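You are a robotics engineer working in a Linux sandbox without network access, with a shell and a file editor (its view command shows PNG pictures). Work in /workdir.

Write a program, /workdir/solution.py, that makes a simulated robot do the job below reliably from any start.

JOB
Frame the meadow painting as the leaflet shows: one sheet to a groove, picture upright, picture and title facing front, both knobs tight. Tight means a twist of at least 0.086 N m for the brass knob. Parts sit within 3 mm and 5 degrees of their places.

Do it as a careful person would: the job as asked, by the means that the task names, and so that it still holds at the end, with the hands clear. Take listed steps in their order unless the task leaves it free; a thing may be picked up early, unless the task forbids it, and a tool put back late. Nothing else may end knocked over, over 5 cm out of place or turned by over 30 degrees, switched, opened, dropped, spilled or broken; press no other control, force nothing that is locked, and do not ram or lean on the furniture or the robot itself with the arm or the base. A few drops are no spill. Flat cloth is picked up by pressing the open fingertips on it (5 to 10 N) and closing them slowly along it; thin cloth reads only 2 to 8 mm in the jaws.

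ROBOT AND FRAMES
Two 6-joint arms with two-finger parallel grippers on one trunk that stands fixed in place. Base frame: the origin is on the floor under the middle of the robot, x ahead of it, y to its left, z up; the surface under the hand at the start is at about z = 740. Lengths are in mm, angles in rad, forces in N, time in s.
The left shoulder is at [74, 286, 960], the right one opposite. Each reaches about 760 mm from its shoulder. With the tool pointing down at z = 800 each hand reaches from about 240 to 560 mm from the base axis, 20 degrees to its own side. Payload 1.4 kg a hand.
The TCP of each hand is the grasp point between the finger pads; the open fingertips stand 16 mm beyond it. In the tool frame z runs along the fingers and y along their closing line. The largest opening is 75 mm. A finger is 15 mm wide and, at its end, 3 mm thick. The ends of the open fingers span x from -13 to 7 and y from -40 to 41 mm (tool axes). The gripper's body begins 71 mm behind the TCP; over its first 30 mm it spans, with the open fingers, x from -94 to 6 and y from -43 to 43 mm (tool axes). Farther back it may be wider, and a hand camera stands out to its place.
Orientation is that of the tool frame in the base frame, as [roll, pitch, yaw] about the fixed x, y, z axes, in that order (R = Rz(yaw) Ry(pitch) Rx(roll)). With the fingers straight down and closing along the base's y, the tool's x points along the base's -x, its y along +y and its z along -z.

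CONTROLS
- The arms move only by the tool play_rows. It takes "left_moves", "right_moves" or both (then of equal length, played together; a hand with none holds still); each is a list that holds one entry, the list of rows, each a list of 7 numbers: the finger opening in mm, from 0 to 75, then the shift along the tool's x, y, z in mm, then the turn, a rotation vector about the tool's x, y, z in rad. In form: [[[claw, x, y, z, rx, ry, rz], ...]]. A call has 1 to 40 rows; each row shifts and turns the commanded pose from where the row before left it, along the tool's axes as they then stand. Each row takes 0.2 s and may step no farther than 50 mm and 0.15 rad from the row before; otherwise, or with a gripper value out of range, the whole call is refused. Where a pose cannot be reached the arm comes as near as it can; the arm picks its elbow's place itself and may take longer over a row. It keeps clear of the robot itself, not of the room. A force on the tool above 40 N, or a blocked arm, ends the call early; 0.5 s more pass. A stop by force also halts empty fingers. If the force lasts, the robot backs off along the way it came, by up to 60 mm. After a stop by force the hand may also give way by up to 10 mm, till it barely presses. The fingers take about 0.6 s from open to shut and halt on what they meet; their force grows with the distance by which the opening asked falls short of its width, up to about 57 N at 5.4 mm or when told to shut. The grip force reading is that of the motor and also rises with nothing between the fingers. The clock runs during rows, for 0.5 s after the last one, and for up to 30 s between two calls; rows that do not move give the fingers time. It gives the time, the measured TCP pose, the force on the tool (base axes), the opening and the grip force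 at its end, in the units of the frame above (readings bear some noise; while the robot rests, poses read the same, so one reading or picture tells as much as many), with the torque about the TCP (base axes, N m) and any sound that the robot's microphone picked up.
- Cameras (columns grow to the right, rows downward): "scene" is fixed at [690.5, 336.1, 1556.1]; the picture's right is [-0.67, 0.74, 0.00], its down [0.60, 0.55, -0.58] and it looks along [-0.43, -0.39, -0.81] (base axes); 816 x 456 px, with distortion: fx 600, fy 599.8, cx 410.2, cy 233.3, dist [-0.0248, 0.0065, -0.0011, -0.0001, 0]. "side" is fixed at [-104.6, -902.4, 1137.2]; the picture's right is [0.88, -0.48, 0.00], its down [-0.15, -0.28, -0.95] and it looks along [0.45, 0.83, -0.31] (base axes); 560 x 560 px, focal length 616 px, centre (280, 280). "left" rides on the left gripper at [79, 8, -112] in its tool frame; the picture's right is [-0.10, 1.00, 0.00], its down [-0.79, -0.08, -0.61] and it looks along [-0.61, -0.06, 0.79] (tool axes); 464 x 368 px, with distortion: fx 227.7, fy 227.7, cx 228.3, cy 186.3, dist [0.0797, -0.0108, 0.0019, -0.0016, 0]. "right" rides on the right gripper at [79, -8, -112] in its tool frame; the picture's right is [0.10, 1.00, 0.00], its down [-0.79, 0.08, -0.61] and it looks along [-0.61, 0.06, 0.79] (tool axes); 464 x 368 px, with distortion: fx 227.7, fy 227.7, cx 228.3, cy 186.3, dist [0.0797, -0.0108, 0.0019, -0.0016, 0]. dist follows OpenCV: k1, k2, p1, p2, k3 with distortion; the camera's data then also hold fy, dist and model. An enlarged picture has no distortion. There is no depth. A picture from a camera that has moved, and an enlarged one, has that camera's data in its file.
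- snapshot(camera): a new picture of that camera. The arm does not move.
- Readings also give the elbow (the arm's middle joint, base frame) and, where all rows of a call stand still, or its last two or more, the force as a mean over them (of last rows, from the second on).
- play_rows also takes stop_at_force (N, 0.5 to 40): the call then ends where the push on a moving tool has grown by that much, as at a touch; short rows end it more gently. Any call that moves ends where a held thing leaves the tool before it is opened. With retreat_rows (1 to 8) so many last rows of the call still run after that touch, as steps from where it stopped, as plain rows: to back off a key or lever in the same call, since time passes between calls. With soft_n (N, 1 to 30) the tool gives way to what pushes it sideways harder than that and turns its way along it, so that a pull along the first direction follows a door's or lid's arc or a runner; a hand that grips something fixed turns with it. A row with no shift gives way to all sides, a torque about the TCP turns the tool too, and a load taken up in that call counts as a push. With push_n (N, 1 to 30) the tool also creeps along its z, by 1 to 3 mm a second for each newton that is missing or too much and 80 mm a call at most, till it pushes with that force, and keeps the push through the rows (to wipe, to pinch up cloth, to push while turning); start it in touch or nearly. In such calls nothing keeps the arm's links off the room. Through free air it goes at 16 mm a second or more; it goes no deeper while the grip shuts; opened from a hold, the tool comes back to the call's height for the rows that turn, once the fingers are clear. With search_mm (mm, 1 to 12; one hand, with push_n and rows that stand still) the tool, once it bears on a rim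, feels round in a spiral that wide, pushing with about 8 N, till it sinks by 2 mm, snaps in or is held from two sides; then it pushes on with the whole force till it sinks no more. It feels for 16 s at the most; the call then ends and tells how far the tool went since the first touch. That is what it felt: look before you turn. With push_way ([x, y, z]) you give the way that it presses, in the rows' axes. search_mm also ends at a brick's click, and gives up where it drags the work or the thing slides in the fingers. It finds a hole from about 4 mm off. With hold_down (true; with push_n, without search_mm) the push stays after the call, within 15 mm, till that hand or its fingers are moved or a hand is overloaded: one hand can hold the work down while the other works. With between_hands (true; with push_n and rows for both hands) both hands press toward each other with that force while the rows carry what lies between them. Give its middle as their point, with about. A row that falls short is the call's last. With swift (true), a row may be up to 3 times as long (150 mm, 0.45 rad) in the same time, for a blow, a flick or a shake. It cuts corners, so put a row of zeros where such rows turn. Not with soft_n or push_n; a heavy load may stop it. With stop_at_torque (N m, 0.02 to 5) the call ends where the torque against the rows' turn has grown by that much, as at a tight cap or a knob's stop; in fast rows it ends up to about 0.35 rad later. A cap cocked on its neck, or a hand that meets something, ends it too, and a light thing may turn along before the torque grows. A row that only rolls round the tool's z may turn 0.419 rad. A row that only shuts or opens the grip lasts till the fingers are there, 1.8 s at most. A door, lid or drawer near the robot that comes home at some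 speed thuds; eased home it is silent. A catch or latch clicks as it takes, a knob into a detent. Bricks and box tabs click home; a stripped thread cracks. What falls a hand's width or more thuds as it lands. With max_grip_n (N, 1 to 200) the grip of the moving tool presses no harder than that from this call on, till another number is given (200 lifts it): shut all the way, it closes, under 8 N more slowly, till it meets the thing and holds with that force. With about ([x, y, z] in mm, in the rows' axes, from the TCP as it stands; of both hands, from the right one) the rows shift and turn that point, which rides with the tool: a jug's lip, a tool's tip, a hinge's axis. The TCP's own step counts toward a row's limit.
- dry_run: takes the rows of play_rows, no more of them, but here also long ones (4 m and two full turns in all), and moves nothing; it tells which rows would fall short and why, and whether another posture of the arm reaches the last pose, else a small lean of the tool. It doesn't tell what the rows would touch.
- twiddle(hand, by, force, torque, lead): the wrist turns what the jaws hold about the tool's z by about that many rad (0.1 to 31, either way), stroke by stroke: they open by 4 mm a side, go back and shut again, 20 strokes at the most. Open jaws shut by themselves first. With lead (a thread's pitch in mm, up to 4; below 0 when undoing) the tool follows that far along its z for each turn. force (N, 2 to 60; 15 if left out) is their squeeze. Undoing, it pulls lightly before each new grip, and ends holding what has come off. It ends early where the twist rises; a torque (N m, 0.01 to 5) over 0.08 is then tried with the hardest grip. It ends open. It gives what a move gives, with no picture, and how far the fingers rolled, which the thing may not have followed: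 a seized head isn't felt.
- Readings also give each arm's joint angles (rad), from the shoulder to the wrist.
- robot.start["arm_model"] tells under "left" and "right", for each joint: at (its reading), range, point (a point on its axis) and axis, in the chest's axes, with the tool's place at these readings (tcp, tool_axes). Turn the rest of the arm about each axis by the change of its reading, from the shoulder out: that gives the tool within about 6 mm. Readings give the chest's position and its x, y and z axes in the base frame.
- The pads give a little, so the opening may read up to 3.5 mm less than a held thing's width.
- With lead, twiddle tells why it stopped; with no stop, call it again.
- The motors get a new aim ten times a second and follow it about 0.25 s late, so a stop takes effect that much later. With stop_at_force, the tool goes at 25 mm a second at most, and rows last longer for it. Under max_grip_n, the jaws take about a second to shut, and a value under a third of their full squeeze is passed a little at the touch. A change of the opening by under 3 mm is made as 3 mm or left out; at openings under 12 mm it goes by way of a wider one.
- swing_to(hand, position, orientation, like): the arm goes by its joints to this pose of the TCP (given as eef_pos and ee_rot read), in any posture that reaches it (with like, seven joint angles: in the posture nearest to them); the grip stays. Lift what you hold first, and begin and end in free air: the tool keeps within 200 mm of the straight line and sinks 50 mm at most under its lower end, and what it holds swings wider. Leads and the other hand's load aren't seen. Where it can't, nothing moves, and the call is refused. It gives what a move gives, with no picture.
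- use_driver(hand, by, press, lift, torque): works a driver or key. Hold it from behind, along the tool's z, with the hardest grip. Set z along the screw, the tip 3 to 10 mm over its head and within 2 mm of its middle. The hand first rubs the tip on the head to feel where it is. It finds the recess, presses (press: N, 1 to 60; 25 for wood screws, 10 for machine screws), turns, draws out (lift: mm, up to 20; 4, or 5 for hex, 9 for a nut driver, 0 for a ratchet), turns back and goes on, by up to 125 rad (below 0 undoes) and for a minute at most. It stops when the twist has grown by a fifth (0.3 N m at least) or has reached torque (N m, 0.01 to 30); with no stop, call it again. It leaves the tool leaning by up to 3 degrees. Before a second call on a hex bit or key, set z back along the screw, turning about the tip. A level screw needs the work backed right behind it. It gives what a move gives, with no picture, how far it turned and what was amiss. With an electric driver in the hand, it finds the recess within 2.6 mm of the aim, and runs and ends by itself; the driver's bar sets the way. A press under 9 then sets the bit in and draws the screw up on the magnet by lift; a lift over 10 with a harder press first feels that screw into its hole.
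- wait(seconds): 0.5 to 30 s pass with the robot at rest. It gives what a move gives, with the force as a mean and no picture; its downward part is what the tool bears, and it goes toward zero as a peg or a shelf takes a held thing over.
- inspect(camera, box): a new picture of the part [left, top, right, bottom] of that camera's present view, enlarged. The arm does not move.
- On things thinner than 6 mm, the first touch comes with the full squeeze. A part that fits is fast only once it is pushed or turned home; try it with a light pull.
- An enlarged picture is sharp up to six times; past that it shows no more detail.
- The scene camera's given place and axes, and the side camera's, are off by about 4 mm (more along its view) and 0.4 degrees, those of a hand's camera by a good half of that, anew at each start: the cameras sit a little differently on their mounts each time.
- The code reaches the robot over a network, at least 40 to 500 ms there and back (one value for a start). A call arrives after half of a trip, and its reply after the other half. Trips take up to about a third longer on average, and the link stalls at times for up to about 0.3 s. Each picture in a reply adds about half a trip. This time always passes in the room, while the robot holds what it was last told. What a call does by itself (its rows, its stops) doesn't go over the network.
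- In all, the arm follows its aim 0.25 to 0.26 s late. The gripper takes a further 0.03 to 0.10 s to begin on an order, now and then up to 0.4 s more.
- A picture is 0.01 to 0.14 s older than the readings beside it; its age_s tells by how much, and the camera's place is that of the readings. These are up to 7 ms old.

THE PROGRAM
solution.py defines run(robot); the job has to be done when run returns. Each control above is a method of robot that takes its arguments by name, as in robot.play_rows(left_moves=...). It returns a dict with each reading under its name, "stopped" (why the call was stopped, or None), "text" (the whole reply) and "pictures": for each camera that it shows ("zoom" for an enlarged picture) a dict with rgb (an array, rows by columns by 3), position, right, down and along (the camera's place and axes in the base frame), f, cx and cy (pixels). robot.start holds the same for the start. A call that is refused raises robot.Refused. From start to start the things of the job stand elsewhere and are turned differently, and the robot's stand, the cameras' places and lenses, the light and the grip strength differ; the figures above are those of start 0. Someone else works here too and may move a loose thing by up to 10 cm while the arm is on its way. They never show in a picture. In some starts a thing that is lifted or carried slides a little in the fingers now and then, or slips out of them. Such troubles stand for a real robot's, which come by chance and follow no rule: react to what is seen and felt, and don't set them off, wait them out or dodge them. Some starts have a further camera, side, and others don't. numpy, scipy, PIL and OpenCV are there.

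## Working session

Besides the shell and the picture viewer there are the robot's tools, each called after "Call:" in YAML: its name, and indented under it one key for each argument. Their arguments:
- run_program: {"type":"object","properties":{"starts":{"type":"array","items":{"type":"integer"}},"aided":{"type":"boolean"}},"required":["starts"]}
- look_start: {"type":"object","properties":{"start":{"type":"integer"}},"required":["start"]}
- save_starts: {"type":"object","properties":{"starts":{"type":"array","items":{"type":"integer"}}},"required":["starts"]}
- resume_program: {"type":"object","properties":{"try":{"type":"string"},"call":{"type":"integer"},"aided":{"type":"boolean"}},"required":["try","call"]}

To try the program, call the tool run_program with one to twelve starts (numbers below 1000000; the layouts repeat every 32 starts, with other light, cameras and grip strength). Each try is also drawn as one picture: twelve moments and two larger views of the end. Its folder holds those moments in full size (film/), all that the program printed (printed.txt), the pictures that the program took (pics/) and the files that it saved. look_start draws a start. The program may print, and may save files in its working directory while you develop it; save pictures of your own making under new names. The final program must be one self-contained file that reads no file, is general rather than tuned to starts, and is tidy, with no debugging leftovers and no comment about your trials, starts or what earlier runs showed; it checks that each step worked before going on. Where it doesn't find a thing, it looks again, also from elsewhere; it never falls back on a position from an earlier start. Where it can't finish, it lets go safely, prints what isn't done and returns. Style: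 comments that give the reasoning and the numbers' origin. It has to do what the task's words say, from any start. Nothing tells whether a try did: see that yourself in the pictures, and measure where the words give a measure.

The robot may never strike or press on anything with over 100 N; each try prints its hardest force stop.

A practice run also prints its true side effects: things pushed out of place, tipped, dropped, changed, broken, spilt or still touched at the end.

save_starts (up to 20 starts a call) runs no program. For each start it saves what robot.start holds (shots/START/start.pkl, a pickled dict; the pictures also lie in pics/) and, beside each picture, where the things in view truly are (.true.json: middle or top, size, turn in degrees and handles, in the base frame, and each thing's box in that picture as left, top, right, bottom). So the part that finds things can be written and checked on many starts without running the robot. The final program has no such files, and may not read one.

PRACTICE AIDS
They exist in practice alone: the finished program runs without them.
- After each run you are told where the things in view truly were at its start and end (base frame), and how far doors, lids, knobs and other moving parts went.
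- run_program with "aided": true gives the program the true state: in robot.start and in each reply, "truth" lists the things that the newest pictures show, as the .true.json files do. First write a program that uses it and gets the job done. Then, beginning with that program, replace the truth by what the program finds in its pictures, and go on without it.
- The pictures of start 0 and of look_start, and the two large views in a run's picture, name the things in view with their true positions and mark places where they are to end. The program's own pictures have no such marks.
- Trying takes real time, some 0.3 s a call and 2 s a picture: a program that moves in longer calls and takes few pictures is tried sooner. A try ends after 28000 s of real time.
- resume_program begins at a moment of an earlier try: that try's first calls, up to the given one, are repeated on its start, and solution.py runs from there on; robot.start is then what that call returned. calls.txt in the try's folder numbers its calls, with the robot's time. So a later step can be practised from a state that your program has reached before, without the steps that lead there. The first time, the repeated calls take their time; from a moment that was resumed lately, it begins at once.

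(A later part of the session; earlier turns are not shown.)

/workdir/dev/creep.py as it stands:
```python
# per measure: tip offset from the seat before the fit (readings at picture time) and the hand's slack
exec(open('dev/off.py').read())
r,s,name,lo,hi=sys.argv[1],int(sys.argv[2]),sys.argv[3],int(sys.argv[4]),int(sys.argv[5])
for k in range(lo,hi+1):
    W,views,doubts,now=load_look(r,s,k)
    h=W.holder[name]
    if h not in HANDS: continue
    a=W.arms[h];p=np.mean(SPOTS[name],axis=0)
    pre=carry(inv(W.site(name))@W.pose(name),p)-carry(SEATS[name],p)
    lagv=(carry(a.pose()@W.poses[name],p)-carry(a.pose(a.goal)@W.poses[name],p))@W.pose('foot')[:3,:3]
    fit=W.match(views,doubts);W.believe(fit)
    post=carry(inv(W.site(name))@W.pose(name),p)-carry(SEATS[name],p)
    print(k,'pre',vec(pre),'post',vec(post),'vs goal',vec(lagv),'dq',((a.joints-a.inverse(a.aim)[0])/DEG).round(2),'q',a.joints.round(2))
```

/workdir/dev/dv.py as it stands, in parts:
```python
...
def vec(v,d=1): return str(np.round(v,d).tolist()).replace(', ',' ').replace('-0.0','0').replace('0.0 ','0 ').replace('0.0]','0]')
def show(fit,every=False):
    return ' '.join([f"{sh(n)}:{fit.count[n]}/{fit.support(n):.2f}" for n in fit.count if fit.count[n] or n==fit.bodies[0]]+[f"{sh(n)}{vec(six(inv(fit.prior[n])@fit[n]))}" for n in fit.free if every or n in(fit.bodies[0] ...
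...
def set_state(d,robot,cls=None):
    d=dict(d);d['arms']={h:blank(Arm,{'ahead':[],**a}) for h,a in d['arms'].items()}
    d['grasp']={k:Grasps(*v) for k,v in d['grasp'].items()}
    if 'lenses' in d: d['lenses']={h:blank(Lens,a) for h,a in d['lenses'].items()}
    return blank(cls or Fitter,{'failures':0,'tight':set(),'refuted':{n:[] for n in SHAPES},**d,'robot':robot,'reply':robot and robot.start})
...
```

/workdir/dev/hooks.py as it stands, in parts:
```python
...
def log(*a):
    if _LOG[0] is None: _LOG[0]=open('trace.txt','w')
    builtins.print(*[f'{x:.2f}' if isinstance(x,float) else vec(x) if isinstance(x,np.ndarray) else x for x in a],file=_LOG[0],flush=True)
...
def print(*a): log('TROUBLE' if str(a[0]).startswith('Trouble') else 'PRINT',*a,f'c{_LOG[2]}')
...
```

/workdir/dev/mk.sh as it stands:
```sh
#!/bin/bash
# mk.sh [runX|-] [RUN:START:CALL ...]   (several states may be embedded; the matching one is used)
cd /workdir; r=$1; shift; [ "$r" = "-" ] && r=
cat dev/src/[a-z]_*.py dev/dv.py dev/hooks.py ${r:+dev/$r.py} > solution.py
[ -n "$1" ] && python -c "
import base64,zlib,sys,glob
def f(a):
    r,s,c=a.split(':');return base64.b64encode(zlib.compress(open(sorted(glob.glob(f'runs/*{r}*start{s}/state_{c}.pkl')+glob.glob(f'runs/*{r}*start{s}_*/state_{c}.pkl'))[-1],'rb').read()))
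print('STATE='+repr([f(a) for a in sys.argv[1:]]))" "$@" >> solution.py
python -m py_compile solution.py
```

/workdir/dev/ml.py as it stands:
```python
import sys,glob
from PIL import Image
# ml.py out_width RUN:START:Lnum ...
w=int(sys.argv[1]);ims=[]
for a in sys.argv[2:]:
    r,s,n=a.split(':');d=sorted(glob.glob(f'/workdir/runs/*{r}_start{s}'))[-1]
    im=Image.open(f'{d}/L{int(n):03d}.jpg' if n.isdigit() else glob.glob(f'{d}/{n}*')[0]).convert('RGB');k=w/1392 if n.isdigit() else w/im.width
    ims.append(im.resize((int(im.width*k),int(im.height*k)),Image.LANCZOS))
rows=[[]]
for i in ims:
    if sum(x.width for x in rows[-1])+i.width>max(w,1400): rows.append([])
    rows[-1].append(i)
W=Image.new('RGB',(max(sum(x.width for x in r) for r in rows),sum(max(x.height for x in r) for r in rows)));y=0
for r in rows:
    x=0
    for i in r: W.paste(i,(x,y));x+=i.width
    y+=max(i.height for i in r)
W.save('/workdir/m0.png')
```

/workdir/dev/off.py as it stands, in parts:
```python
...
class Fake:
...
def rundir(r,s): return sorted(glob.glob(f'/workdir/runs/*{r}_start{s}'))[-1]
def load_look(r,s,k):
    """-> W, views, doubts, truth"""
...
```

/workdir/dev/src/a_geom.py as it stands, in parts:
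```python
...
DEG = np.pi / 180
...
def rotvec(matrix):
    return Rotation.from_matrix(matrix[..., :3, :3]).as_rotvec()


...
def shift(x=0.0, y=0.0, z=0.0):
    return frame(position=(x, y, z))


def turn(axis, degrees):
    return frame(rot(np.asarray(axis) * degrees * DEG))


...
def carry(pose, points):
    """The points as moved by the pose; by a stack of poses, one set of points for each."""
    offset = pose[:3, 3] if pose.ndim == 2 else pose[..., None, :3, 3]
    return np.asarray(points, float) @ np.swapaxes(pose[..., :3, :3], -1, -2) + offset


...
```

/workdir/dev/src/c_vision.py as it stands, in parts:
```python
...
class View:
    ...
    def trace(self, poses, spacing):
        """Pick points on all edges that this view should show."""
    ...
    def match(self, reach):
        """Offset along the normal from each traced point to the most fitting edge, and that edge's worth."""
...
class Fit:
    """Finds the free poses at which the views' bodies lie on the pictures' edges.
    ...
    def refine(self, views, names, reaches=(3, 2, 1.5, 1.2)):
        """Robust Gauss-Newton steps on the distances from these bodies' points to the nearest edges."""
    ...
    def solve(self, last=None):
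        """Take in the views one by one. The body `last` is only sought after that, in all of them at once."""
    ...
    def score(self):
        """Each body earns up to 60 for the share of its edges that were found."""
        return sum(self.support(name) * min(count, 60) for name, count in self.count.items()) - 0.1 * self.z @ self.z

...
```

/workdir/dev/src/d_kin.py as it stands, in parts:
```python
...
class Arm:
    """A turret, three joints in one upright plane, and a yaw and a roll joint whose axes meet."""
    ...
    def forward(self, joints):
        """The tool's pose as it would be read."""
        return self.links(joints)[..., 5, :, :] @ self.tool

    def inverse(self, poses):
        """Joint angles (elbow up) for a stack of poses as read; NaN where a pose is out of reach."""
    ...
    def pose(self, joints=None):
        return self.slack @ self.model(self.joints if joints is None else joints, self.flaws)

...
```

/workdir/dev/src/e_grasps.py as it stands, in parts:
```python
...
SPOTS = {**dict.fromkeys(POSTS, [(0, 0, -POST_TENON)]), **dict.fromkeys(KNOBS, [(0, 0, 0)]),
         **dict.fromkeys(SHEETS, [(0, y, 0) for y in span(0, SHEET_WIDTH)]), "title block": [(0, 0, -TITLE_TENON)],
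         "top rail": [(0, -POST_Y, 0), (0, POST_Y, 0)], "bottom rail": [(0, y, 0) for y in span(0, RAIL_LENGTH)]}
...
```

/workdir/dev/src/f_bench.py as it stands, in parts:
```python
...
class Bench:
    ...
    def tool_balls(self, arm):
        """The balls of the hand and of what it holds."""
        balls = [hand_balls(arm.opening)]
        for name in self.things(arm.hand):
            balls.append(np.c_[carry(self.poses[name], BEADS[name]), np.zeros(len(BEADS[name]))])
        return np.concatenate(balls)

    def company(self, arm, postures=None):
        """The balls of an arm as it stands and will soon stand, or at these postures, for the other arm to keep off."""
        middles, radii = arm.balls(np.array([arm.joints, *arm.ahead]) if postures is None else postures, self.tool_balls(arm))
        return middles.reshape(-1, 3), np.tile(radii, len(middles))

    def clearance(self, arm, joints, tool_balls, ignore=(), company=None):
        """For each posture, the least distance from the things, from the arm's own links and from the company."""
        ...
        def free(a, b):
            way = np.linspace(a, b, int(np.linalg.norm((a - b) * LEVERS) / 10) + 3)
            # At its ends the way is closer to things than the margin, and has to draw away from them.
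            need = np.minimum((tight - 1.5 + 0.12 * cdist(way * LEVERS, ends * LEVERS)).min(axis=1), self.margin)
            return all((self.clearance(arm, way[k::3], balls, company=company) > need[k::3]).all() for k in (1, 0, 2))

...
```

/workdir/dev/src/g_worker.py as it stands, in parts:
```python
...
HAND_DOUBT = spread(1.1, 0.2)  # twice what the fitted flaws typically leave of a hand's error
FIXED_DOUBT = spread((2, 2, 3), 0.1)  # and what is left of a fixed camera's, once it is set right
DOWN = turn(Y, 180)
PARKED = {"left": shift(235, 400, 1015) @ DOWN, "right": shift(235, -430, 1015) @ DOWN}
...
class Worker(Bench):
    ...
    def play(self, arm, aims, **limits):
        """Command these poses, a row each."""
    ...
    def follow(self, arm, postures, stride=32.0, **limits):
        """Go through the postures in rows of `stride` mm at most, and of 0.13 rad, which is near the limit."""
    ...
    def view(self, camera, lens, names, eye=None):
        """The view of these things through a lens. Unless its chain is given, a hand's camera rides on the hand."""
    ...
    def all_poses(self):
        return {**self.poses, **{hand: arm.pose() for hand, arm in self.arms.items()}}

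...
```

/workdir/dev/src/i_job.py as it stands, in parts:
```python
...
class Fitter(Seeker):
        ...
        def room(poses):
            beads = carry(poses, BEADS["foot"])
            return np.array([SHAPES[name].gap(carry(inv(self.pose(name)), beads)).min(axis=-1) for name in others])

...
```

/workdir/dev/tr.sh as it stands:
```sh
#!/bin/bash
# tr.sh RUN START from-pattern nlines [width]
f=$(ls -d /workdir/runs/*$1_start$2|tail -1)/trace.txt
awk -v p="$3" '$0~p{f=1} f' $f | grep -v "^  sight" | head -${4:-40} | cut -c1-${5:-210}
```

```bash
cd /workdir && cut -c1-260 runs/034_start8/trace.txt
```

```text
left 0 play [10.2 -7.9 0.1]/- insp -/[10 -7.4 -0.3] w.5 [9.7 -7.9 -0.1]/- w2 [9.7 -7.9 -0.1]/- snap -/[9.9 -7.3 -0.4]
left 0 play [3.8 -5.2 -3.5]/- insp -/[4.2 -3.9 -3.6] w.5 [4.0 -4.1 -3.5]/- w2 [4.0 -4.1 -3.5]/- snap -/[4.3 -3.5 -3.5]
left 0 play [4.5 -3.9 -2.2]/- insp -/[4.5 -3.0 -2.2] w.5 [4.5 -3.9 -2.1]/- w2 [4.4 -3.9 -2.1]/- snap -/[4.5 -2.8 -2.2]
left 2 play [9.4 -7.6 2.0]/- insp -/[9.2 -6.8 1.5] w.5 [9.4 -7.6 1.9]/- w2 [9.4 -7.5 1.9]/- snap -/[9.1 -6.8 1.5]
left 2 play [6.1 -4.6 -1.9]/- insp -/[6.1 -3.8 -2.2] w.5 [6.1 -4.6 -1.9]/- w2 [6.1 -4.6 -1.9]/- snap -/[6.1 -3.8 -2.2]
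left 4 play [5.7 -4.5 -1.6]/- insp -/[5.6 -3.8 -2.0] w.5 [5.7 -4.5 -1.6]/- w2 [5.7 -4.5 -1.6]/- snap -/[5.6 -3.8 -2.0]
right 0 play [-0.9 0.9 -0.3]/- insp -/[-1.0 0.7 -0.2] w.5 [-1.3 0.9 -0.4]/- w2 [-1.2 0.9 -0.4]/- snap -/[-1.1 0.7 -0.3]
right 0 play [-0.4 1.1 -0.1]/- insp -/[-0.6 1.1 0] w.5 [-0.6 1.2 -0.1]/- w2 [-0.6 1.1 -0.1]/- snap -/[-0.7 1.0 0]
right 0 play [-1.4 0.7 -1.1]/- insp -/[-1.6 1.4 -1.3] w.5 [-1.4 0 -1.8]/- w2 [-1.4 -0.1 -1.7]/- snap -/[-1.4 0 -1.9]
right 2 play [-1.8 -0.4 -1.5]/- insp -/[-1.8 -0.3 -1.7] w.5 [-1.8 -0.4 -1.5]/- w2 [-1.8 -0.4 -1.5]/- snap -/[-1.8 -0.3 -1.7]
right 2 play [-3.1 -1.2 -1.6]/- insp -/[-2.7 -0.9 -1.8] w.5 [-3.1 -1.2 -1.6]/- w2 [-3.1 -1.2 -1.6]/- snap -/[-2.7 -0.9 -1.7]
right 4 play [-1.2 -1.1 -0.6]/- insp -/[-1.3 -0.6 -0.8] w.5 [-1.2 -1.1 -0.5]/- w2 [-1.1 -1.1 -0.5]/- snap -/[-1.1 -0.6 -0.8]
['stopped', 'text', 'time_s', 'left_eef_pos', 'left_ee_rot', 'left_contact_force', 'left_mean force', 'left_ft_torque', 'left_gripper_width', 'left_grip_force', 'left_joint angles', 'left_elbow', 'right_eef_pos', 'right_ee_rot', 'right_contact_force', 'right_m
END c64 cpu1
```

```bash
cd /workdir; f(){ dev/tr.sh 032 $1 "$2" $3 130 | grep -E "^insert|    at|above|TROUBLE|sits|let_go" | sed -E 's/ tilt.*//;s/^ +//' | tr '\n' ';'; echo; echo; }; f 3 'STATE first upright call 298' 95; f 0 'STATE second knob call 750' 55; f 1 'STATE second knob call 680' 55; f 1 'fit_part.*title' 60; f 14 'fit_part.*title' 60
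```

```text
at u1 [-1.9 1.0 23.5 0.2 0.7 0] err[0.1 0.2 0];insert right first upright  c312;at u1 [-1.4 0.4 19.1 0.2 0.5 0.1] err[0.3 -0.5 0.7];above 15.64;above 15.69;at u1 [-1.5 -1.4 16.0 0.3 0.5 0.3] err[0.3 -0.4 0.5];above 16.00;TROUBLE Trouble: the first upright did not go in. c330;at u1 [-1.9 -1.3 25.9 -0.1 0.4 0] err[0.7 -0.7 0.4];insert right first upright  c337;at u1 [-1.2 0.5 18.3 0 0.4 0.1] err[0.4 0 -0.2];above 15.35;above 15.74;at u1 [-1.6 -0.4 16.3 0.2 0.3 0.5] err[0.9 -0.3 0.8];above 16.32;TROUBLE Trouble: the first upright did not go in. c353;at u1 [-3.2 -0.3 25.7 -0.1 0.7 0.1] err[0.9 0.2 0.2];insert right first upright  c360;at u1 [-1.5 0.9 17.5 0 0.7 0.1] err[0.5 -0.6 0];at u1 [-0.6 0 18.1 0 0.5 0.2] err[0.1 -0.5 -0.4];above 8.67;above 8.67;at u1 [0.4 -0.1 0.2 0 0.3 0] err[0.7 -0.6 -0.3];above 0.22;let_go right first upright foot 14 c387;sits u1 [0.3 -0.2 0.3 0 0 -0.3] err[0.4 -0.7 -0.2];at u2 [1.7 -1.3 24.7 -0.8 -1.7 -0.3] err[0.7 -0.5 0.1];insert left second upright  c420;at u2 [0.8 1.1 18.3 -0.7 -0.7 -0.1] err[0.3 -0.7 0.8];above 8.07;above 8.07;at u2 [-0.3 0.2 0.3 -0.2 -0.1 0.3] err[0.4 -0.1 -0.2];above 0.32;let_go left second upright foot 14 c439;sits u2 [-0.3 0 0.4 0 -0.1 0.3] err[0.4 -0.6 0.9];

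at k2 [-1.5 -1.3 20.9 -1.1 -2.4 81.0] err[0.6 -0.9 0.7];insert right second knob  c765;at k2 [-0.9 1.2 12.1 -0.1 0.1 80.1] err[1.4 -0.2 0.9];above 8.80;above 9.10;at k2 [2.1 1.5 8.2 -0.5 -1.3 80.1] err[0.2 -0.9 0];above 8.16;TROUBLE Trouble: the second knob did not go in. c781;at k2 [0.2 0.4 21.4 -0.5 -0.1 79.6] err[0.5 0.3 1.2];insert right second knob  c795;at k2 [1.2 -1.4 10.5 -0.8 -1.2 80.4] err[0.6 -0.1 1.3];above 5.21;above 5.21;let_go right second knob foot 14 c813;sits k2 [-0.2 -0.2 4.9 -0.1 0.1 -0.2] err[0.8 -0.3 0.7];

at k2 [-1.7 1.6 19.6 -1.6 -0.1 -0.1] err[1.0 0.6 -0.6];insert right second knob  c693;at k2 [-1.2 0.4 10.9 -0.7 0.3 0] err[1.4 1.1 -0.3];above 7.91;above 7.95;at k2 [1.8 -0.2 7.3 0.4 -0.3 0.2] err[0.3 1.2 -0.9];above 7.28;TROUBLE Trouble: the second knob did not go in. c706;at k2 [-2.3 0.9 13.5 -0.3 0.8 0.2] err[0.2 0.6 -1.7];insert right second knob  c716;at k2 [1.6 -0.4 12.9 -0.3 0.4 -0.1] err[0.8 0 -0.3];at k2 [0.2 0.2 16.4 -0.2 0.1 0.1] err[1.4 0.9 0.2];at k2 [-0.8 0.8 11.1 0 0.4 -0.1] err[0.5 0.2 -0.1];above 4.04;above 4.04;let_go right second knob foot 14 c751;sits k2 [-0.6 0 4.1 0 0.1 -0.1] err[1.0 0.7 -1.1];

at title [2.7 -4.1 22.7 -0.2 0.3 0.2] err[0.5 0 0.7];insert right title block  c934;at title [-0.7 1.8 10.5 0.2 0.1 0] err[0.3 1.0 0.5];at title [-1.1 0.9 10.9 0.1 0.5 0.1] err[0 1.1 0.9];above 8.37;above 8.53;at title [4.0 1.2 8.2 0.1 -1.6 0.1] err[-0.1 0.3 0.2];above 8.23;TROUBLE Trouble: the title block did not go in. c963;at title [0.1 -1.1 17.9 -0.1 0.3 0] err[0.1 0.2 -0.1];insert right title block  c972;at title [-0.9 1.6 8.4 0.4 15.0 1.1] err[1.1 2.8 -0.7];at title [-4.0 -0.7 9.7 -0.1 -2.2 0] err[-2.3 1.6 -3.3];at title [2.1 -2.2 13.0 -0.2 -11.0 -1.1] err[-0.7 -0.2 1.0];at title [1.7 0.3 8.7 0.7 -4.0 1.0] err[0.4 0.3 -0.4];above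 2.29;above 2.29;at title [-0.3 0.1 0.6 0.1 1.3 0.3] err[0.8 -0.6 -0.4];above 0.61;let_go right title block foot 14 c1031;

at title [1.8 0.2 20.4 -0.4 -0.3 2.3] err[0.9 -0.2 0.4];insert left title block  c1100;at title [0 -1.6 10.8 -0.1 0 0.1] err[0 -0.9 0.8];above 8.83;above 9.13;at title [5.8 0.2 8.5 0.3 -1.2 0.4] err[-0.2 -0.4 0.5];above 8.54;TROUBLE Trouble: the title block did not go in. c1113;at title [-0.3 0 15.8 0.3 0.2 0.1] err[-0.2 -0.3 0.8];insert left title block  c1121;at title [0 1.7 11.8 -0.1 -0.1 0.1] err[0.2 -0.5 0.8];above 7.91;above 1.78;at title [-0.5 -0.4 0.7 0.2 -0.6 0] err[-0.5 0.3 0.7];above 0.68;let_go left title block foot 14 c1143;sits title [-0.4 -0.1 0.4 -0.1 -0.6 -0.4] err[0.6 -0.2 0.4];
```

```bash
cd /workdir && grep -h -i -E "STIFF|SOFTNESS|compliance" runs/0[012]*_start*/solution.py dev/*.py | sort | uniq -c | sort -rn | head -8 | cut -c1-220; . dev/env; python dev/creep.py 032 14 'title block' $(grep -A30 'fit_part.*title' runs/032_start14/trace.txt | grep -o "^  L[0-9]*" | sed 's/ *L//' | sed -n '1p;$p' | tr '\n' ' '); dev/tr.sh 032 1 'STATE title block call 965' 30 200 | grep -E "^  L"
```

```text
     56         self.trim = np.zeros(3)  # added to the command, against the joints' softness and friction
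112 pre [-1.8 0.8 19.9] post [1.9 0.1 20.4] vs goal [-1.6 1.0 -0.1] dq [-0.01 -0.29  0.42 -0.06 -0.2   0.01] q [ 0.8   0.51  2.1  -0.11  2.08  0.6 ]
113 pre [0.9 0.2 10.7] post [0 -1.6 10.8] vs goal [0.9 0.2 -0.3] dq [ 0.02 -0.27  0.08  0.02 -0.    0.12] q [ 0.79  0.53  2.13 -0.17  2.05  0.56]
114 pre [6.2 0.1 8.1] post [6.0 0.3 8.5] vs goal [6.2 0.1 7.1] dq [ 0.05 -0.65 -0.72  0.33  1.18 -0.35] q [ 0.79  0.55  2.13 -0.21  2.07  0.55]
115 pre [-1.0 0.7 16.2] post [-0.4 -0.1 15.7] vs goal [-0.3 -0.3 -3.5] dq [ 0.11  0.69 -0.18 -0.19  0.13  0.1 ] q [ 0.79  0.51  2.13 -0.15  2.05  0.56]
116 pre [-1.6 0.6 17.4] post [-0.3 0 15.8] vs goal [-0.9 -0.4 -2.4] dq [ 0.23  0.49 -0.27  0.24  0.29  0.17] q [ 0.79  0.51  2.12 -0.14  2.05  0.56]
117 pre [-0.3 0.2 10.3] post [0 1.7 11.8] vs goal [-0.3 0.2 -0.7] dq [-0.17 -0.08  0.01  0.1  -0.18 -0.06] q [ 0.79  0.52  2.13 -0.17  2.05  0.56]
118 pre [1.1 1.4 -0.1] post [-0.4 -0.3 0.6] vs goal [1.1 1.4 3.9] dq [ 0.13 -0.83 -0.06  0.72  0.61 -0.21] q [ 0.79  0.56  2.14 -0.22  2.06  0.55]
119 pre [0.6 0.9 1.2] post [-0.4 -0.4 0.7] vs goal [0.6 0.8 5.2] dq [ 0.26 -1.05 -0.08  0.97  0.7  -0.19] q [ 0.8   0.56  2.14 -0.21  2.06  0.55]
  L112 ri+le+le title:592/0.85 foot:445/0.88 u1:1/0.03 u2:131/0.82 bottom:92/0.83 title[0.1 0 -0.1 0 0.2 -0.2] foot[-0.5 -0.1 0 0 0 0.1]
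  L113 ri+le+le+le title:747/0.86 foot:589/0.88 u1:2/0.07 u2:190/0.85 bottom:113/0.80 title[0.2 0 -0.1 0 0.1 -0.1] foot[-0.6 0.1 0 0 0 0]
  L114 ri+le+le title:554/0.86 foot:388/0.82 u1:49/0.73 u2:132/0.69 bottom:88/0.77 title[-0.3 0 0.1 0 -0.1 -0.1] foot[-0.1 0.4 0 0 0 0.2]
  L115 ri+le+le+le title:612/0.76 foot:510/0.84 u1:53/0.80 u2:170/0.79 bottom:96/0.77 title[-2.8 -0.8 0.6 0 1.3 -0.2] foot[-0.9 0.6 0 0 0 0]
  L116 ri+le+le+le+le title:519/0.45 foot:661/0.90 u1:58/0.92 u2:164/0.79 bottom:194/0.67 title[-9.3 -1.3 0.5 0.2 14.6 1.1] foot[-1.2 -1.1 0 0 0 0.2]
  L117 ri+le+le title:331/0.52 foot:377/0.92 u1:35/0.80 u2:91/0.79 bottom:186/0.73 title[-3.2 0 -1.3 0 -2.1 -0.3] foot[1.5 0.4 0 0 0 -0.2]
  L118 ri+le+le+le title:298/0.36 foot:466/0.99 u1:39/0.89 u2:90/0.80 bottom:182/0.66 title[-4.5 -1.3 -4.3 1.0 3.1 -0.9] foot[1.4 1.0 0 0 0 -0.2]
  L119 ri+le+le+le+le title:431/0.46 foot:705/0.89 u1:31/0.70 u2:107/0.78 bottom:216/0.67 title[-3.2 -0.1 -1.3 0 -2.1 -0.3] foot[1.5 0.8 0 0 0 -0.2]
  L120 ri+le+le title:400/0.60 foot:403/0.87 u1:54/0.93 u2:137/0.87 bottom:138/0.71 title[1.7 -2.3 3.1 -0.1 -11.3 -1.1] foot[0.1 0.1 0 0 0 0.4]
  L121 ri+le+le+le title:442/0.53 foot:552/0.84 u1:57/0.92 u2:144/0.80 bottom:227/0.66 title[0.4 0.8 1.7 0 -0.6 -0.9] foot[0.1 1.1 0 0 0 0.3]
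  L122 ri+le+le+le+le title:577/0.57 foot:742/0.83 u1:53/0.85 u2:174/0.87 bottom:143/0.68 title[1.5 -2.5 3.1 -0.1 -11.4 -1.1] foot[-0.6 1.1 0 0 0 0.3]
  L123 ri+le+le title:407/0.68 foot:436/0.94 u1:15/0.94 u2:94/0.88 bottom:71/0.81 title[6.8 0 -1.8 0 0.5 0.2] foot[0.4 -0.1 0 0 0 0.2]
  L124 ri+le+le+le title:415/0.61 foot:508/0.91 u1:72/0.94 u2:211/0.88 bottom:59/0.71 title[3.1 -0.2 -0.3 0 -2.7 0.1] foot[0.7 0.2 0 0 0 -0.1]
  L125 ri+le+le+le+le title:463/0.65 foot:559/0.88 u1:75/0.86 u2:297/0.88 bottom:132/0.74 title[2.4 0.6 0.1 0.6 -3.9 0.8] foot[0.4 -0.1 0 0 0 -0.1]
  L126 ri+le+le title:408/0.74 foot:342/0.87 u1:9/0.41 u2:116/0.77 bottom:37/0.26 title[-0.1 0.2 -0.5 0 2.3 -0.1] foot[0.1 0.2 0 0 0 -0.3]
  L127 ri+le+le+le title:601/0.79 foot:464/0.90 u1:9/0.41 u2:127/0.79 bottom:37/0.25 title[0.2 0.2 -0.5 0 2.1 -0.1] foot[-0.1 0.4 0 0 0 -0.3]
```

```bash
cd /workdir && python dev/ml.py 1500 032:1:L115 032:1:L116 && python -c "
from PIL import Image;print(Image.open('/workdir/m0.png').size)"; dev/tr.sh 032 1 'STATE title block call 965' 14 150 | grep -v "^  L"
```

```text
(1500, 543)
STATE title block call 965 cpu213
fit_part right title block c965
    at title [0.1 -1.1 17.9 -0.1 0.3 0] err[0.1 0.2 -0.1] tilt0/1 c972
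insert right title block  c972
  settle 0.70 [0.7 0.1 -0.2] trim [-1.0 -1.0 -2.4] c976
    at title [-0.9 1.6 8.4 0.4 15.0 1.1] err[1.1 2.8 -0.7] tilt15/1 c984
  settle 0.70 [-0.4 -0.1 0.5] trim [0.7 0.3 -1.8] c989
```

View /workdir/m0.png

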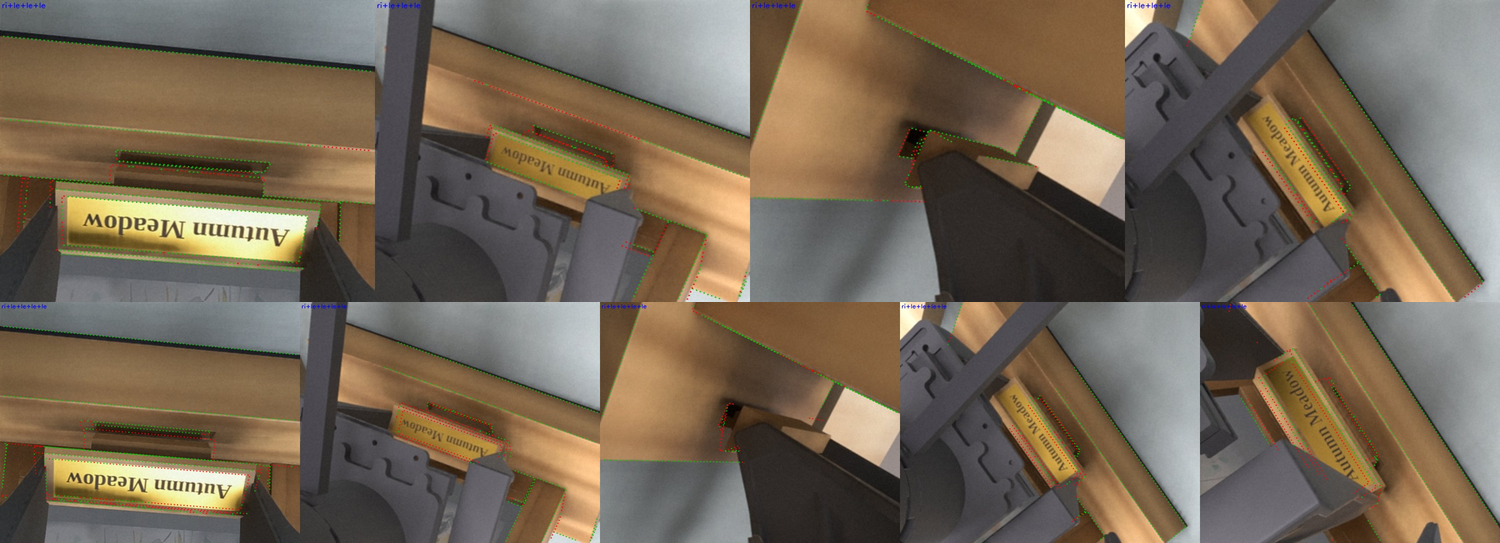

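```bash
cd /workdir && . dev/env; cat dev/reg.py; cat > dev/t_order.py <<'EOF'
exec(open('dev/off.py').read())
r,s=sys.argv[1],int(sys.argv[2])
for k in map(int,sys.argv[3:]):
    W,views,doubts,now=load_look(r,s,k)
    eyes = {link: FIXED_DOUBT if link in W.fixed else HAND_DOUBT for view in views for link in view.camera if isinstance(link, str)}
    poses, doubts = {**dict.fromkeys(eyes, np.eye(4)), **W.all_poses()}, {**eyes, **doubts}
    name=next(iter(views[0].bodies))
    for tag,f in(('last',lambda F:F.solve(name)),('all',lambda F:F.solve()),('ref',lambda F:F.refine(F.views,F.bodies,(5,4,3,2,1.5,1.2)))):
        t=time.time();F=f(Fit(poses,doubts,views));print(k,tag,f'{F.score():.1f} {time.time()-t:.1f}s',show(F)[:150])
EOF
python dev/t_order.py 032 1 113 114 115 116
```

```text
# regression of Worker.match on logged looks of aided runs: python dev/reg.py 'code' RUN:START[:from:to] ...
exec(open('dev/off.py').read())
exec(open('dev/hooks.py').read().split("_TR={};")[1].split('class Counter')[0].replace('_NOW={}','_NOW={};_TR={}'))
exec(sys.argv[1]);E=[];t0=time.time();rng=np.random.default_rng(1)
for a in sys.argv[2:]:
    r,s,*lim=a.split(':');lo,hi=map(int,lim) if lim else (0,999)
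    for f in sorted(glob.glob(rundir(r,s)+'/L*.pkl')):
        k=int(f[-7:-4])
        if not lo<=k<=hi: continue
        W,views,doubts,_NOW=load_look(r,s,k);name=next(iter(views[0].bodies))
        if 'foot' not in views[0].bodies or name=='foot' or not _NOW: continue
        doubts=globals().get('tweak',lambda W,d:d)(W,doubts)
        fit=W.match(views,doubts)
        for n in fit.free:
            if n in HANDS: W.arms[n].slack=rigid(fit[n]@inv(fit.prior[n])@W.arms[n].slack)
            elif n in W.poses: W.poses[n]=fit[n]
        e=truth_err(W,name)
        if not e: continue
        v=np.array(e[4:e.index(']')].split(),float);E.append(v)
        if np.abs(v).max()>globals().get('LIM',2.1): print(a,k,e,show(fit)[:150])
E=np.array(E);print(len(E),'median',np.median(E,0),'rms',np.sqrt((np.minimum(E**2,4)).mean(0)),f'{time.time()-t0:.0f}s')
113 last 202.2 1.1s title:747/0.86 foot:589/0.88 u1:2/0.07 u2:190/0.85 bottom:113/0.80 title[0.2 0 -0.1 0 0.1 -0.1] foot[-0.6 0.1 0 0 0 0]
113 all 203.3 0.6s title:744/0.85 foot:590/0.88 u1:2/0.07 u2:190/0.85 bottom:117/0.82 title[0.2 0 -0.1 0 0.1 -0.2] foot[-0.6 0.1 0 0 0 0]
113 ref 198.4 0.4s title:588/0.67 foot:476/0.71 u1:46/0.61 u2:191/0.86 bottom:130/0.62 title[1.2 -0.1 -0.3 0 -0.3 0] foot[-0.5 0.1 0 0 0 -0.1]
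114 last 223.5 0.8s title:554/0.86 foot:388/0.82 u1:49/0.73 u2:132/0.69 bottom:88/0.77 title[-0.3 0 0.1 0 -0.1 -0.1] foot[-0.1 0.4 0 0 0 0.2]
114 all 225.3 0.4s title:549/0.85 foot:379/0.81 u1:50/0.75 u2:140/0.73 bottom:82/0.76 title[-0.2 0 0.1 0 -0.1 -0.1] foot[0 0.7 0 0 0 0.2]
114 ref 224.9 0.3s title:552/0.85 foot:389/0.83 u1:50/0.75 u2:131/0.69 bottom:87/0.78 title[-0.3 0 0.1 0 -0.1 -0.1] foot[-0.1 0.4 0 0 0 0.2]
115 last 210.2 1.0s title:563/0.69 foot:494/0.81 u1:50/0.76 u2:152/0.70 bottom:91/0.69 title[-0.6 0.1 0.1 0 0.1 0] foot[-0.2 0.3 0 0 0 0.1]
115 all 219.0 0.6s title:561/0.70 foot:487/0.80 u1:50/0.76 u2:174/0.81 bottom:126/0.73 title[-0.2 0 0.1 0 -0.1 0] foot[-0.1 0.4 0 0 0 0.2]
115 ref 196.6 0.3s title:575/0.74 foot:394/0.68 u1:49/0.74 u2:138/0.64 bottom:70/0.63 title[-0.1 0 0 0 -0.2 0] foot[0.7 0.8 0 0 0 0.2]
116 last 195.1 1.3s title:650/0.57 foot:640/0.86 u1:49/0.70 u2:136/0.63 bottom:86/0.65 title[-0.9 0 -2.4 0 0.2 0.2] foot[0 0.9 0 0 0 0.1]
116 all 204.5 0.9s title:615/0.59 foot:653/0.83 u1:54/0.78 u2:153/0.71 bottom:94/0.61 title[0.3 0 0 0 -0.5 0] foot[0 0.9 0 0 0 0.2]
116 ref 189.9 0.4s title:709/0.69 foot:481/0.64 u1:51/0.77 u2:142/0.66 bottom:65/0.54 title[0 0 0 0 -0.3 0] foot[0.6 0.8 0 0 0 0.2]
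```

```bash
cd /workdir && . dev/env; python - <<'EOF'
exec(open('dev/off.py').read())
for k in (116,119,122):
    d,doubts,pics,now=pickle.load(open(f"{rundir('032',1)}/L{k:03d}.pkl",'rb'));W=set_state(d,None);a=W.arms['right'];b=W.arms['left']
    for p in pics:
        j=p['how'][3]['right'][0];jl=p['how'][3]['left'][0];a.joints=j
        print(k,p['how'][0],vec(a.pose(j)[:3,3]),vec(b.pose(jl)[:3,3]),'gap',W.clearance(b,jl[None],W.tool_balls(b),company=W.company(a,j[None])).round(1))
W,views,doubts,now=load_look('032',1,116)
for i in range(1,5):
    F=W.match([views[0],views[i]],doubts);print(i,show(F)[:170],vec(F.free[f'picture {i}']@F.z[F.slots[f'picture {i}']]))
EOF
```

```text
116 right [391.9 -37.1 790.2] [249.0 72.7 947.1] gap [42.3]
116 left [391.9 -37.1 790.2] [248.7 72.3 946.8] gap [42.3]
116 left [391.9 -37.0 790.5] [380.5 80.4 812.2] gap [22.]
116 left [391.7 -37.9 789.0] [226.5 42.3 922.3] gap [32.7]
116 left [391.7 -37.9 788.9] [329.9 63.7 805.5] gap [26.9]
119 right [396.6 -36.5 788.7] [330.6 64.7 805.5] gap [21.8]
119 left [396.6 -36.5 788.7] [330.2 63.7 805.5] gap [21.]
119 left [397.0 -36.5 789.1] [419.8 67.3 843.4] gap [18.9]
119 left [396.9 -36.5 789.0] [331.8 83.9 834.2] gap [33.7]
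119 left [397.0 -36.5 789.0] [349.6 70.7 827.3] gap [21.2]
122 right [401.8 -36.1 790.2] [349.4 71.3 827.6] gap [21.2]
122 left [401.8 -36.1 790.2] [349.5 70.7 827.2] gap [20.6]
122 left [402.0 -36.1 790.6] [404.0 70.1 879.7] gap [22.]
122 left [401.9 -36.3 790.5] [334.6 101.1 848.3] gap [25.3]
122 left [401.2 -36.0 789.1] [342.6 70.5 834.0] gap [21.5]
1 title:490/0.87 foot:301/0.79 u1:2/0.12 u2:59/0.84 bottom:62/0.76 title[-0.2 0 0.1 0 -0.2 0] foot[-0.5 0.1 0 0 0 0] [-0.6 0.2 -0.4 0 0 0]
2 title:392/0.80 foot:241/0.77 u1:49/0.74 u2:109/0.81 bottom:72/0.80 title[-0.8 0.1 0.2 0 0.2 0] foot[-0.2 0.1 0 0 0 0.3] [1.0 1.3 0.4 0 0 0]
3 title:408/0.74 foot:284/0.79 u1:2/0.12 u2:20/0.49 bottom:50/0.75 title[0.8 -0.1 -0.1 0 -0.6 0] foot[-0.8 0.1 0 0 0 0.1] [-0.2 -0.6 0.1 0 0 0]
4 title:428/0.56 foot:329/0.97 u1:13/1.00 u2:4/0.44 bottom:70/0.85 title[-12.2 2.1 1.7 0 8.1 0.4] foot[-3.0 -2.9 0 0 0 0.2] [3.2 -0.9 -3.0 0 0 0]
```

```bash
cd /workdir && cat > dev/runp2.py <<'EOF'
def dev_main(R):
    W=Fitter(R);rng=np.random.default_rng(1);data=[]
    W.play(W.arms['right'],W.arms['right'].forward(np.linspace(W.arms['right'].joints,W.arms['right'].inverse(PARKED['right'])[0],30)))
    arm=W.arms['left'];q0=arm.inverse(shift(330,100,1000)@DOWN@turn(Y,-25))[0];log(q0,arm.room(q0))
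    W.follow(arm,[q0])
    for k in range(45):
        q=q0+rng.normal(0,.04,6);W.follow(arm,[q,q,q],10);r=W.reply
        data.append((arm.inverse(arm.aim)[0],arm.joints,r['left_contact_force'],r['left_ft_torque'],r.get('left_mean force')))
    pickle.dump(data,open('k.pkl','wb'))
EOF
dev/mk.sh runp2
```

```text
(no output)
```

Call:
run_program:
  starts: [8]
  aided: true

```text
start 8: the program ran to its end; ended at 81 s after 47 calls; force stops 0; side effects: none; picture: runs/035_start8/film.png
truly, at the start (base frame, mm): frame foot middle [442.0, 3.0, 751.0], turned -101.0 degrees; frame upright middle [477.0, -182.0, 845.0], turned -90.0 degrees; frame upright middle [477.0, -252.0, 845.0], turned -90.0 degrees; bottom rail middle [553.0, -301.0, 755.0], turned -71.0 degrees; top rail middle [357.0, -315.0, 771.0], turned -90.0 degrees; title block middle [270.0, -220.0, 752.0], turned -23.0 degrees; clear pane middle [380.0, 339.0, 823.0], turned -88.0 degrees; window mount middle [381.0, 199.0, 823.0], turned -88.0 degrees; meadow painting middle [482.0, 343.0, 823.0], turned -88.0 degrees; backing board middle [488.0, 203.0, 823.0], turned -88.0 degrees; brass knob middle [353.0, -165.0, 772.0], turned -90.0 degrees; brass knob middle [353.0, -210.0, 772.0], turned -90.0 degrees; sheet rack middle [432.0, 271.0, 755.0], turned -88.0 degrees; frame parts board middle [415.0, -270.0, 750.0], turned -90.0 degrees; frame leaflet middle [675.0, -11.0, 873.0], turned -90.0 degrees
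truly, at the end (base frame, mm): frame foot middle [442.0, 3.0, 751.0], turned -101.0 degrees; frame upright middle [477.0, -182.0, 845.0], turned -90.0 degrees; frame upright middle [477.0, -252.0, 845.0], turned -90.0 degrees; bottom rail middle [553.0, -301.0, 755.0], turned -71.0 degrees; top rail middle [357.0, -315.0, 771.0], turned -90.0 degrees; title block middle [270.0, -220.0, 752.0], turned -23.0 degrees; clear pane middle [380.0, 339.0, 823.0], turned -88.0 degrees; window mount middle [381.0, 199.0, 823.0], turned -88.0 degrees; meadow painting middle [482.0, 343.0, 823.0], turned -88.0 degrees; backing board middle [488.0, 203.0, 823.0], turned -88.0 degrees; brass knob middle [353.0, -165.0, 772.0], turned -90.0 degrees; brass knob middle [353.0, -210.0, 772.0], turned -90.0 degrees; sheet rack middle [432.0, 271.0, 755.0], turned -88.0 degrees; frame parts board middle [415.0, -270.0, 750.0], turned -90.0 degrees; frame leaflet middle [675.0, -11.0, 873.0], turned -90.0 degrees
```

```bash
cd /workdir && . dev/env; cut -c1-200 runs/035_start8/trace.txt; python - <<'EOF'
exec(open('dev/off.py').read())
a=Arm(Fake(8).start,'left');D=pickle.load(open('runs/035_start8/k.pkl','rb'));T=[];Q=[]
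for qa,q,F,M,Fm in D:
    J=np.array([np.r_[(a.forward(q+1e-4*e)-a.forward(q))[:3,3]/1000,rotvec(a.forward(q+1e-4*e)[:3,:3]@a.forward(q)[:3,:3].T)]/1e-4 for e in np.eye(6)]).T
    T.append(J.T@np.r_[Fm or F,M]);Q.append(q-qa)
T,Q=np.array(T),np.array(Q)
for k in range(6):
    c=np.polyfit(Q[:,k],T[:,k],1);print(k,c.round(2),'corr',np.corrcoef(Q[:,k],T[:,k])[0,1].round(2),'dq mean,std deg',(Q[:,k].mean()/DEG).round(2),(Q[:,k].std()/DEG).round(2),'tau std',T[:,k].std().round(2))
EOF
```

```text
[0.7 0.1 1.7 1.0 1.8 0.6] 0.49
END c47 cpu1
0 [37.67  0.03] corr 0.59 dq mean,std deg -0.06 0.17 tau std 0.19
1 [3.76 0.14] corr 0.06 dq mean,std deg -0.02 0.31 tau std 0.34
2 [52.66  0.17] corr 0.4 dq mean,std deg 0.01 0.33 tau std 0.76
3 [-9.4   0.09] corr -0.07 dq mean,std deg 0.06 0.22 tau std 0.5
4 [-4.19 -0.01] corr -0.21 dq mean,std deg -0.07 0.24 tau std 0.08
5 [ 4.72 -0.  ] corr 0.23 dq mean,std deg -0.1 0.19 tau std 0.07
```

```bash
cd /workdir && . dev/env; cat > dev/t_k.py <<'EOF'
exec(open('dev/off.py').read())
import re
C=[]
for f in glob.glob('runs/03[012]_start*/trace.txt'):
    last=None;L=open(f).read().split('\n')
    for i,l in enumerate(L):
        m=re.match(r'  L(\d+)',l)
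        if m: last=int(m[1])
        m=re.match(r'TROUBLE Trouble: the (.*) did not go in',l)
        if m:
            d,*_=pickle.load(open(f.replace('trace.txt',f'L{last:03d}.pkl'),'rb'));W=set_state(d,None);n=m[1];a=W.arms[W.holder[n]];q=a.joints
            p=carry(W.poses[n],np.mean(SPOTS[n],axis=0))
            J=np.array([(carry(a.forward(q+1e-4*e),p)-carry(a.forward(q),p))/1e-4/1000 for e in np.eye(6)]).T
            C.append((f[5:-10],n,J,q-a.inverse(a.aim)[0]))
def res(z,full=False):
    K=np.r_[80,80,80,np.exp(z)];out=[];Fs=[]
    for _,_,J,dq in C:
        A=J.T/K[:,None];F=np.linalg.lstsq(np.r_[A/.004,np.eye(3)/3],np.r_[dq/.004,0,0,3/3],rcond=None)[0];out.append((A@F-dq)/DEG);Fs.append(F)
    return (np.array(out),Fs,K) if full else np.ravel(out)
z=least_squares(res,np.log([10,10,10])).x;o,Fs,K=res(z,True);print(K.round(1),o.std(0).round(2))
for K2 in ([80,80,80,40,10,10],[80,80,80,10,10,10],[80,80,80,20,10,10]): print(K2,res(np.log(K2[3:])).std().round(3))
for (r,n,J,dq),F in zip(C,Fs):
    c=J@(J.T/K[:,None]);print(r,n,(dq/DEG).round(2),'F',F.round(1),'drift',(c[:2,2]/c[2,2]).round(2),'mm/N',(np.diag(c)*1000).round(1))
EOF
python dev/t_k.py
```

```text
[80. 80. 80.  0.  6. 11.] [0.1  0.17 0.31 0.   0.02 0.19]
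[80, 80, 80, 40, 10, 10] 0.31
[80, 80, 80, 10, 10, 10] 0.208
[80, 80, 80, 20, 10, 10] 0.247
030_start15 title block [ 0.24 -1.43 -0.34  1.69  0.86  0.15] F [-3.9 -0.5  6.6] drift [1.59 0.95] mm/N [1167334.4  415874.8  461495. ]
030_start15 title block [ 0.05 -0.85  0.14  0.64  0.17 -0.02] F [-2.3 -0.2  3.8] drift [1.57 0.97] mm/N [1145927.3  434062.6  463579.6]
032_start14 title block [ 0.05 -0.65 -0.72  0.33  1.18 -0.35] F [-1.6  0.8  3.2] drift [ 1.32 -1.32] mm/N [770168.7 772698.9 443137.1]
032_start8 second upright [-0.2  -0.35 -0.64  0.89  0.    0.15] F [-0.1  0.   1.8] drift [ 19.98 -11.57] mm/N [3700325.5 1239880.     9265.2]
032_start8 second upright [-0.26 -0.47 -0.41  0.61 -0.07  0.13] F [-0.1  0.   1.7] drift [ 18.38 -10.64] mm/N [3703885.6 1240846.5   10965.9]
032_start8 second upright [-0.22 -0.19 -1.08  1.29  0.38  0.01] F [-0.   0.1  2. ] drift [ 20.44 -12.01] mm/N [3675292.8 1268190.1    8795.7]
031_start4 title block [ 0.31 -1.   -0.34  1.19  1.11 -0.45] F [-2.3  0.9  4.8] drift [ 1.5  -1.43] mm/N [873391.3 796864.  387345.5]
032_start0 second knob [ 0.01 -0.76 -0.29 -0.09 -0.03 -0.13] F [-0.4 -0.1  2.2] drift [4.17 2.72] mm/N [1409332.3  598113.9   80987.9]
032_start1 second knob [-0.15 -0.51  0.23 -0.19 -0.35 -0.14] F [-0.1 -0.3  1. ] drift [3.33 2.22] mm/N [1285623.2  570552.   115762.3]
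032_start1 title block [ 0.22 -1.04 -0.23  0.08  1.01 -0.32] F [-2.2 -0.6  4.2] drift [1.49 1.57] mm/N [761586.5 842324.8 342488.2]
032_start3 first upright [-0.11 -0.58 -0.53  1.3  -0.69 -0.12] F [-0.2  0.1  2.3] drift [19.3  10.42] mm/N [3783385.2 1104129.    10157.4]
032_start3 first upright [-0.03 -0.68 -0.29  1.07 -0.47 -0.29] F [-0.1  0.   2.2] drift [17.84  9.71] mm/N [3776059.7 1118106.4   11865.4]
```

```bash
cd /workdir; dev/tr.sh 032 7 'STATE title block call 810' 50 170 | grep -v "rival"; dev/tr.sh 032 0 'confirm title' 4 170;  dev/tr.sh 032 0 'fetch_early' 3 170; grep -E "^flaws|^bases" runs/032_start0/trace.txt
```

```text
STATE title block call 810 cpu159
take left title block tool[-1 0 17 0 180 0] c810
  L088 le title:250/0.98 title[0.3 -0.7 0.6 0.1 0.8 0.2]
  settle 1.50 [-0.4 0.1 0.2] trim [-1.5 0.3 -1.3] c815
  settle 1.00 [0.4 0.5 -0.3] trim [-1.5 0.3 -1.3] c816
  width 67.10 of 68.00 58.20 [-0.2 0 -0.1 0 0.2 0]
set_down left title block  c818
  L089 le title:80/0.70 title[-0.5 0 -0.7 0 -0.1 -0.1]
  settle 1 [0.1 0.9 -0.7] trim [-0.8 0.7 -1.0] c822
let_go left title block  c823
locate title block c825
  confirm title block False [245.0 90 748.0 0 0 -78.0] -> [245.  90. 752.] h-78 lean0 truth ([256.0, 170.0, 748.0], -71.0, 90) None c827
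park left c827
park right c828
  suspects [245.0 90] 0.59@245,175 0.44@243,168 0.43@251,171
  confirm title block False [245.0 175.0 748.0 55.0 77.0 -55.0] -> [243. 182. 748.] h-26 lean90 truth ([256.0, 170.0, 748.0], -71.0, 90) None c834
  L090 confirm title:164/0.70 title[-3.7 -0.5 -2.3 -1.5 3.4 1.4]
park left c834
park right c835
  suspects [290 -575.0] 0.24@406,-617 0.23@407,-634 0.23@407,-642
  suspects [520 -575.0] 0.25@406,-544 0.25@553,-618 0.24@406,-555
  suspects [290 -345.0] 0.26@323,-257 0.18@339,-243 0.21@324,-242
  suspects [520 -345.0] 0.17@451,-398 0.17@451,-380 0.15@451,-416
  suspects [290 -115.0] 0.24@175,-10 0.24@176,-35 0.25@176,-23
  suspects [520 -115.0] 0.11@419,-69 0.11@418,-78 0.11@419,-60
  suspects [290 115.0] 0.57@245,175 0.46@245,176 0.42@251,170
  suspects [520 115.0] 0.35@443,155 0.35@444,163 0.29@444,147
  suspects [290 345.0] 0.30@421,293 0.22@420,301 0.18@420,307
  suspects [520 345.0] 0.33@440,300 0.27@440,289 0.22@441,299
  suspects [290 575.0] 0.09@153,464 0.08@153,474 0.09@153,492
  suspects [520 575.0] 0.16@458,609 0.14@463,618 0.15@468,609
  confirm title block False [245.0 175.0 748.0 54.0 78.0 -54.0] -> [243. 181. 748.] h-26 lean90 truth ([256.0, 170.0, 748.0], -71.0, 90) None c863
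  confirm title block False [445.0 628.0 748.0 0 0 -30] -> [445. 628. 752.] h-30 lean0 truth ([203.0, -118.0, 752.0], -40.0, 0) None c125
  confirm title block False [459.0 655.0 748.0 0 0 -29.0] -> [459. 655. 752.] h-29 lean0 truth ([203.0, -118.0, 752.0], -40.0, 0) None c127
  confirm title block False [429.0 600 748.0 0 0 -30] -> [429. 600. 752.] h-30 lean0 truth ([203.0, -118.0, 752.0], -40.0, 0) None c129
    rival 91/0.46 s27.6 [207.0 35.0 748.0 0 0 179.0]
fetch_early title block c171
STATE first upright call 171 cpu139
take right first upright tool[0 5 147 127 127 0] c171
flaws left [0 1.1 0.1 1.0 -1.6 1.4] [-2.4 3.1 5.8] [0.2 -0.7 0] [0.4 -0.8 3.1]
flaws right [-0.5 -0.2 0.8 3.9 0.7 2.2] [3.1 -3.1 0] [0.3 -0.5 0] [-0.9 -2.8 -1.1]
bases [364.3 -141.2 0.6] [343.0 -442.1 -2.0] [363.0 126.6 1.9]
```

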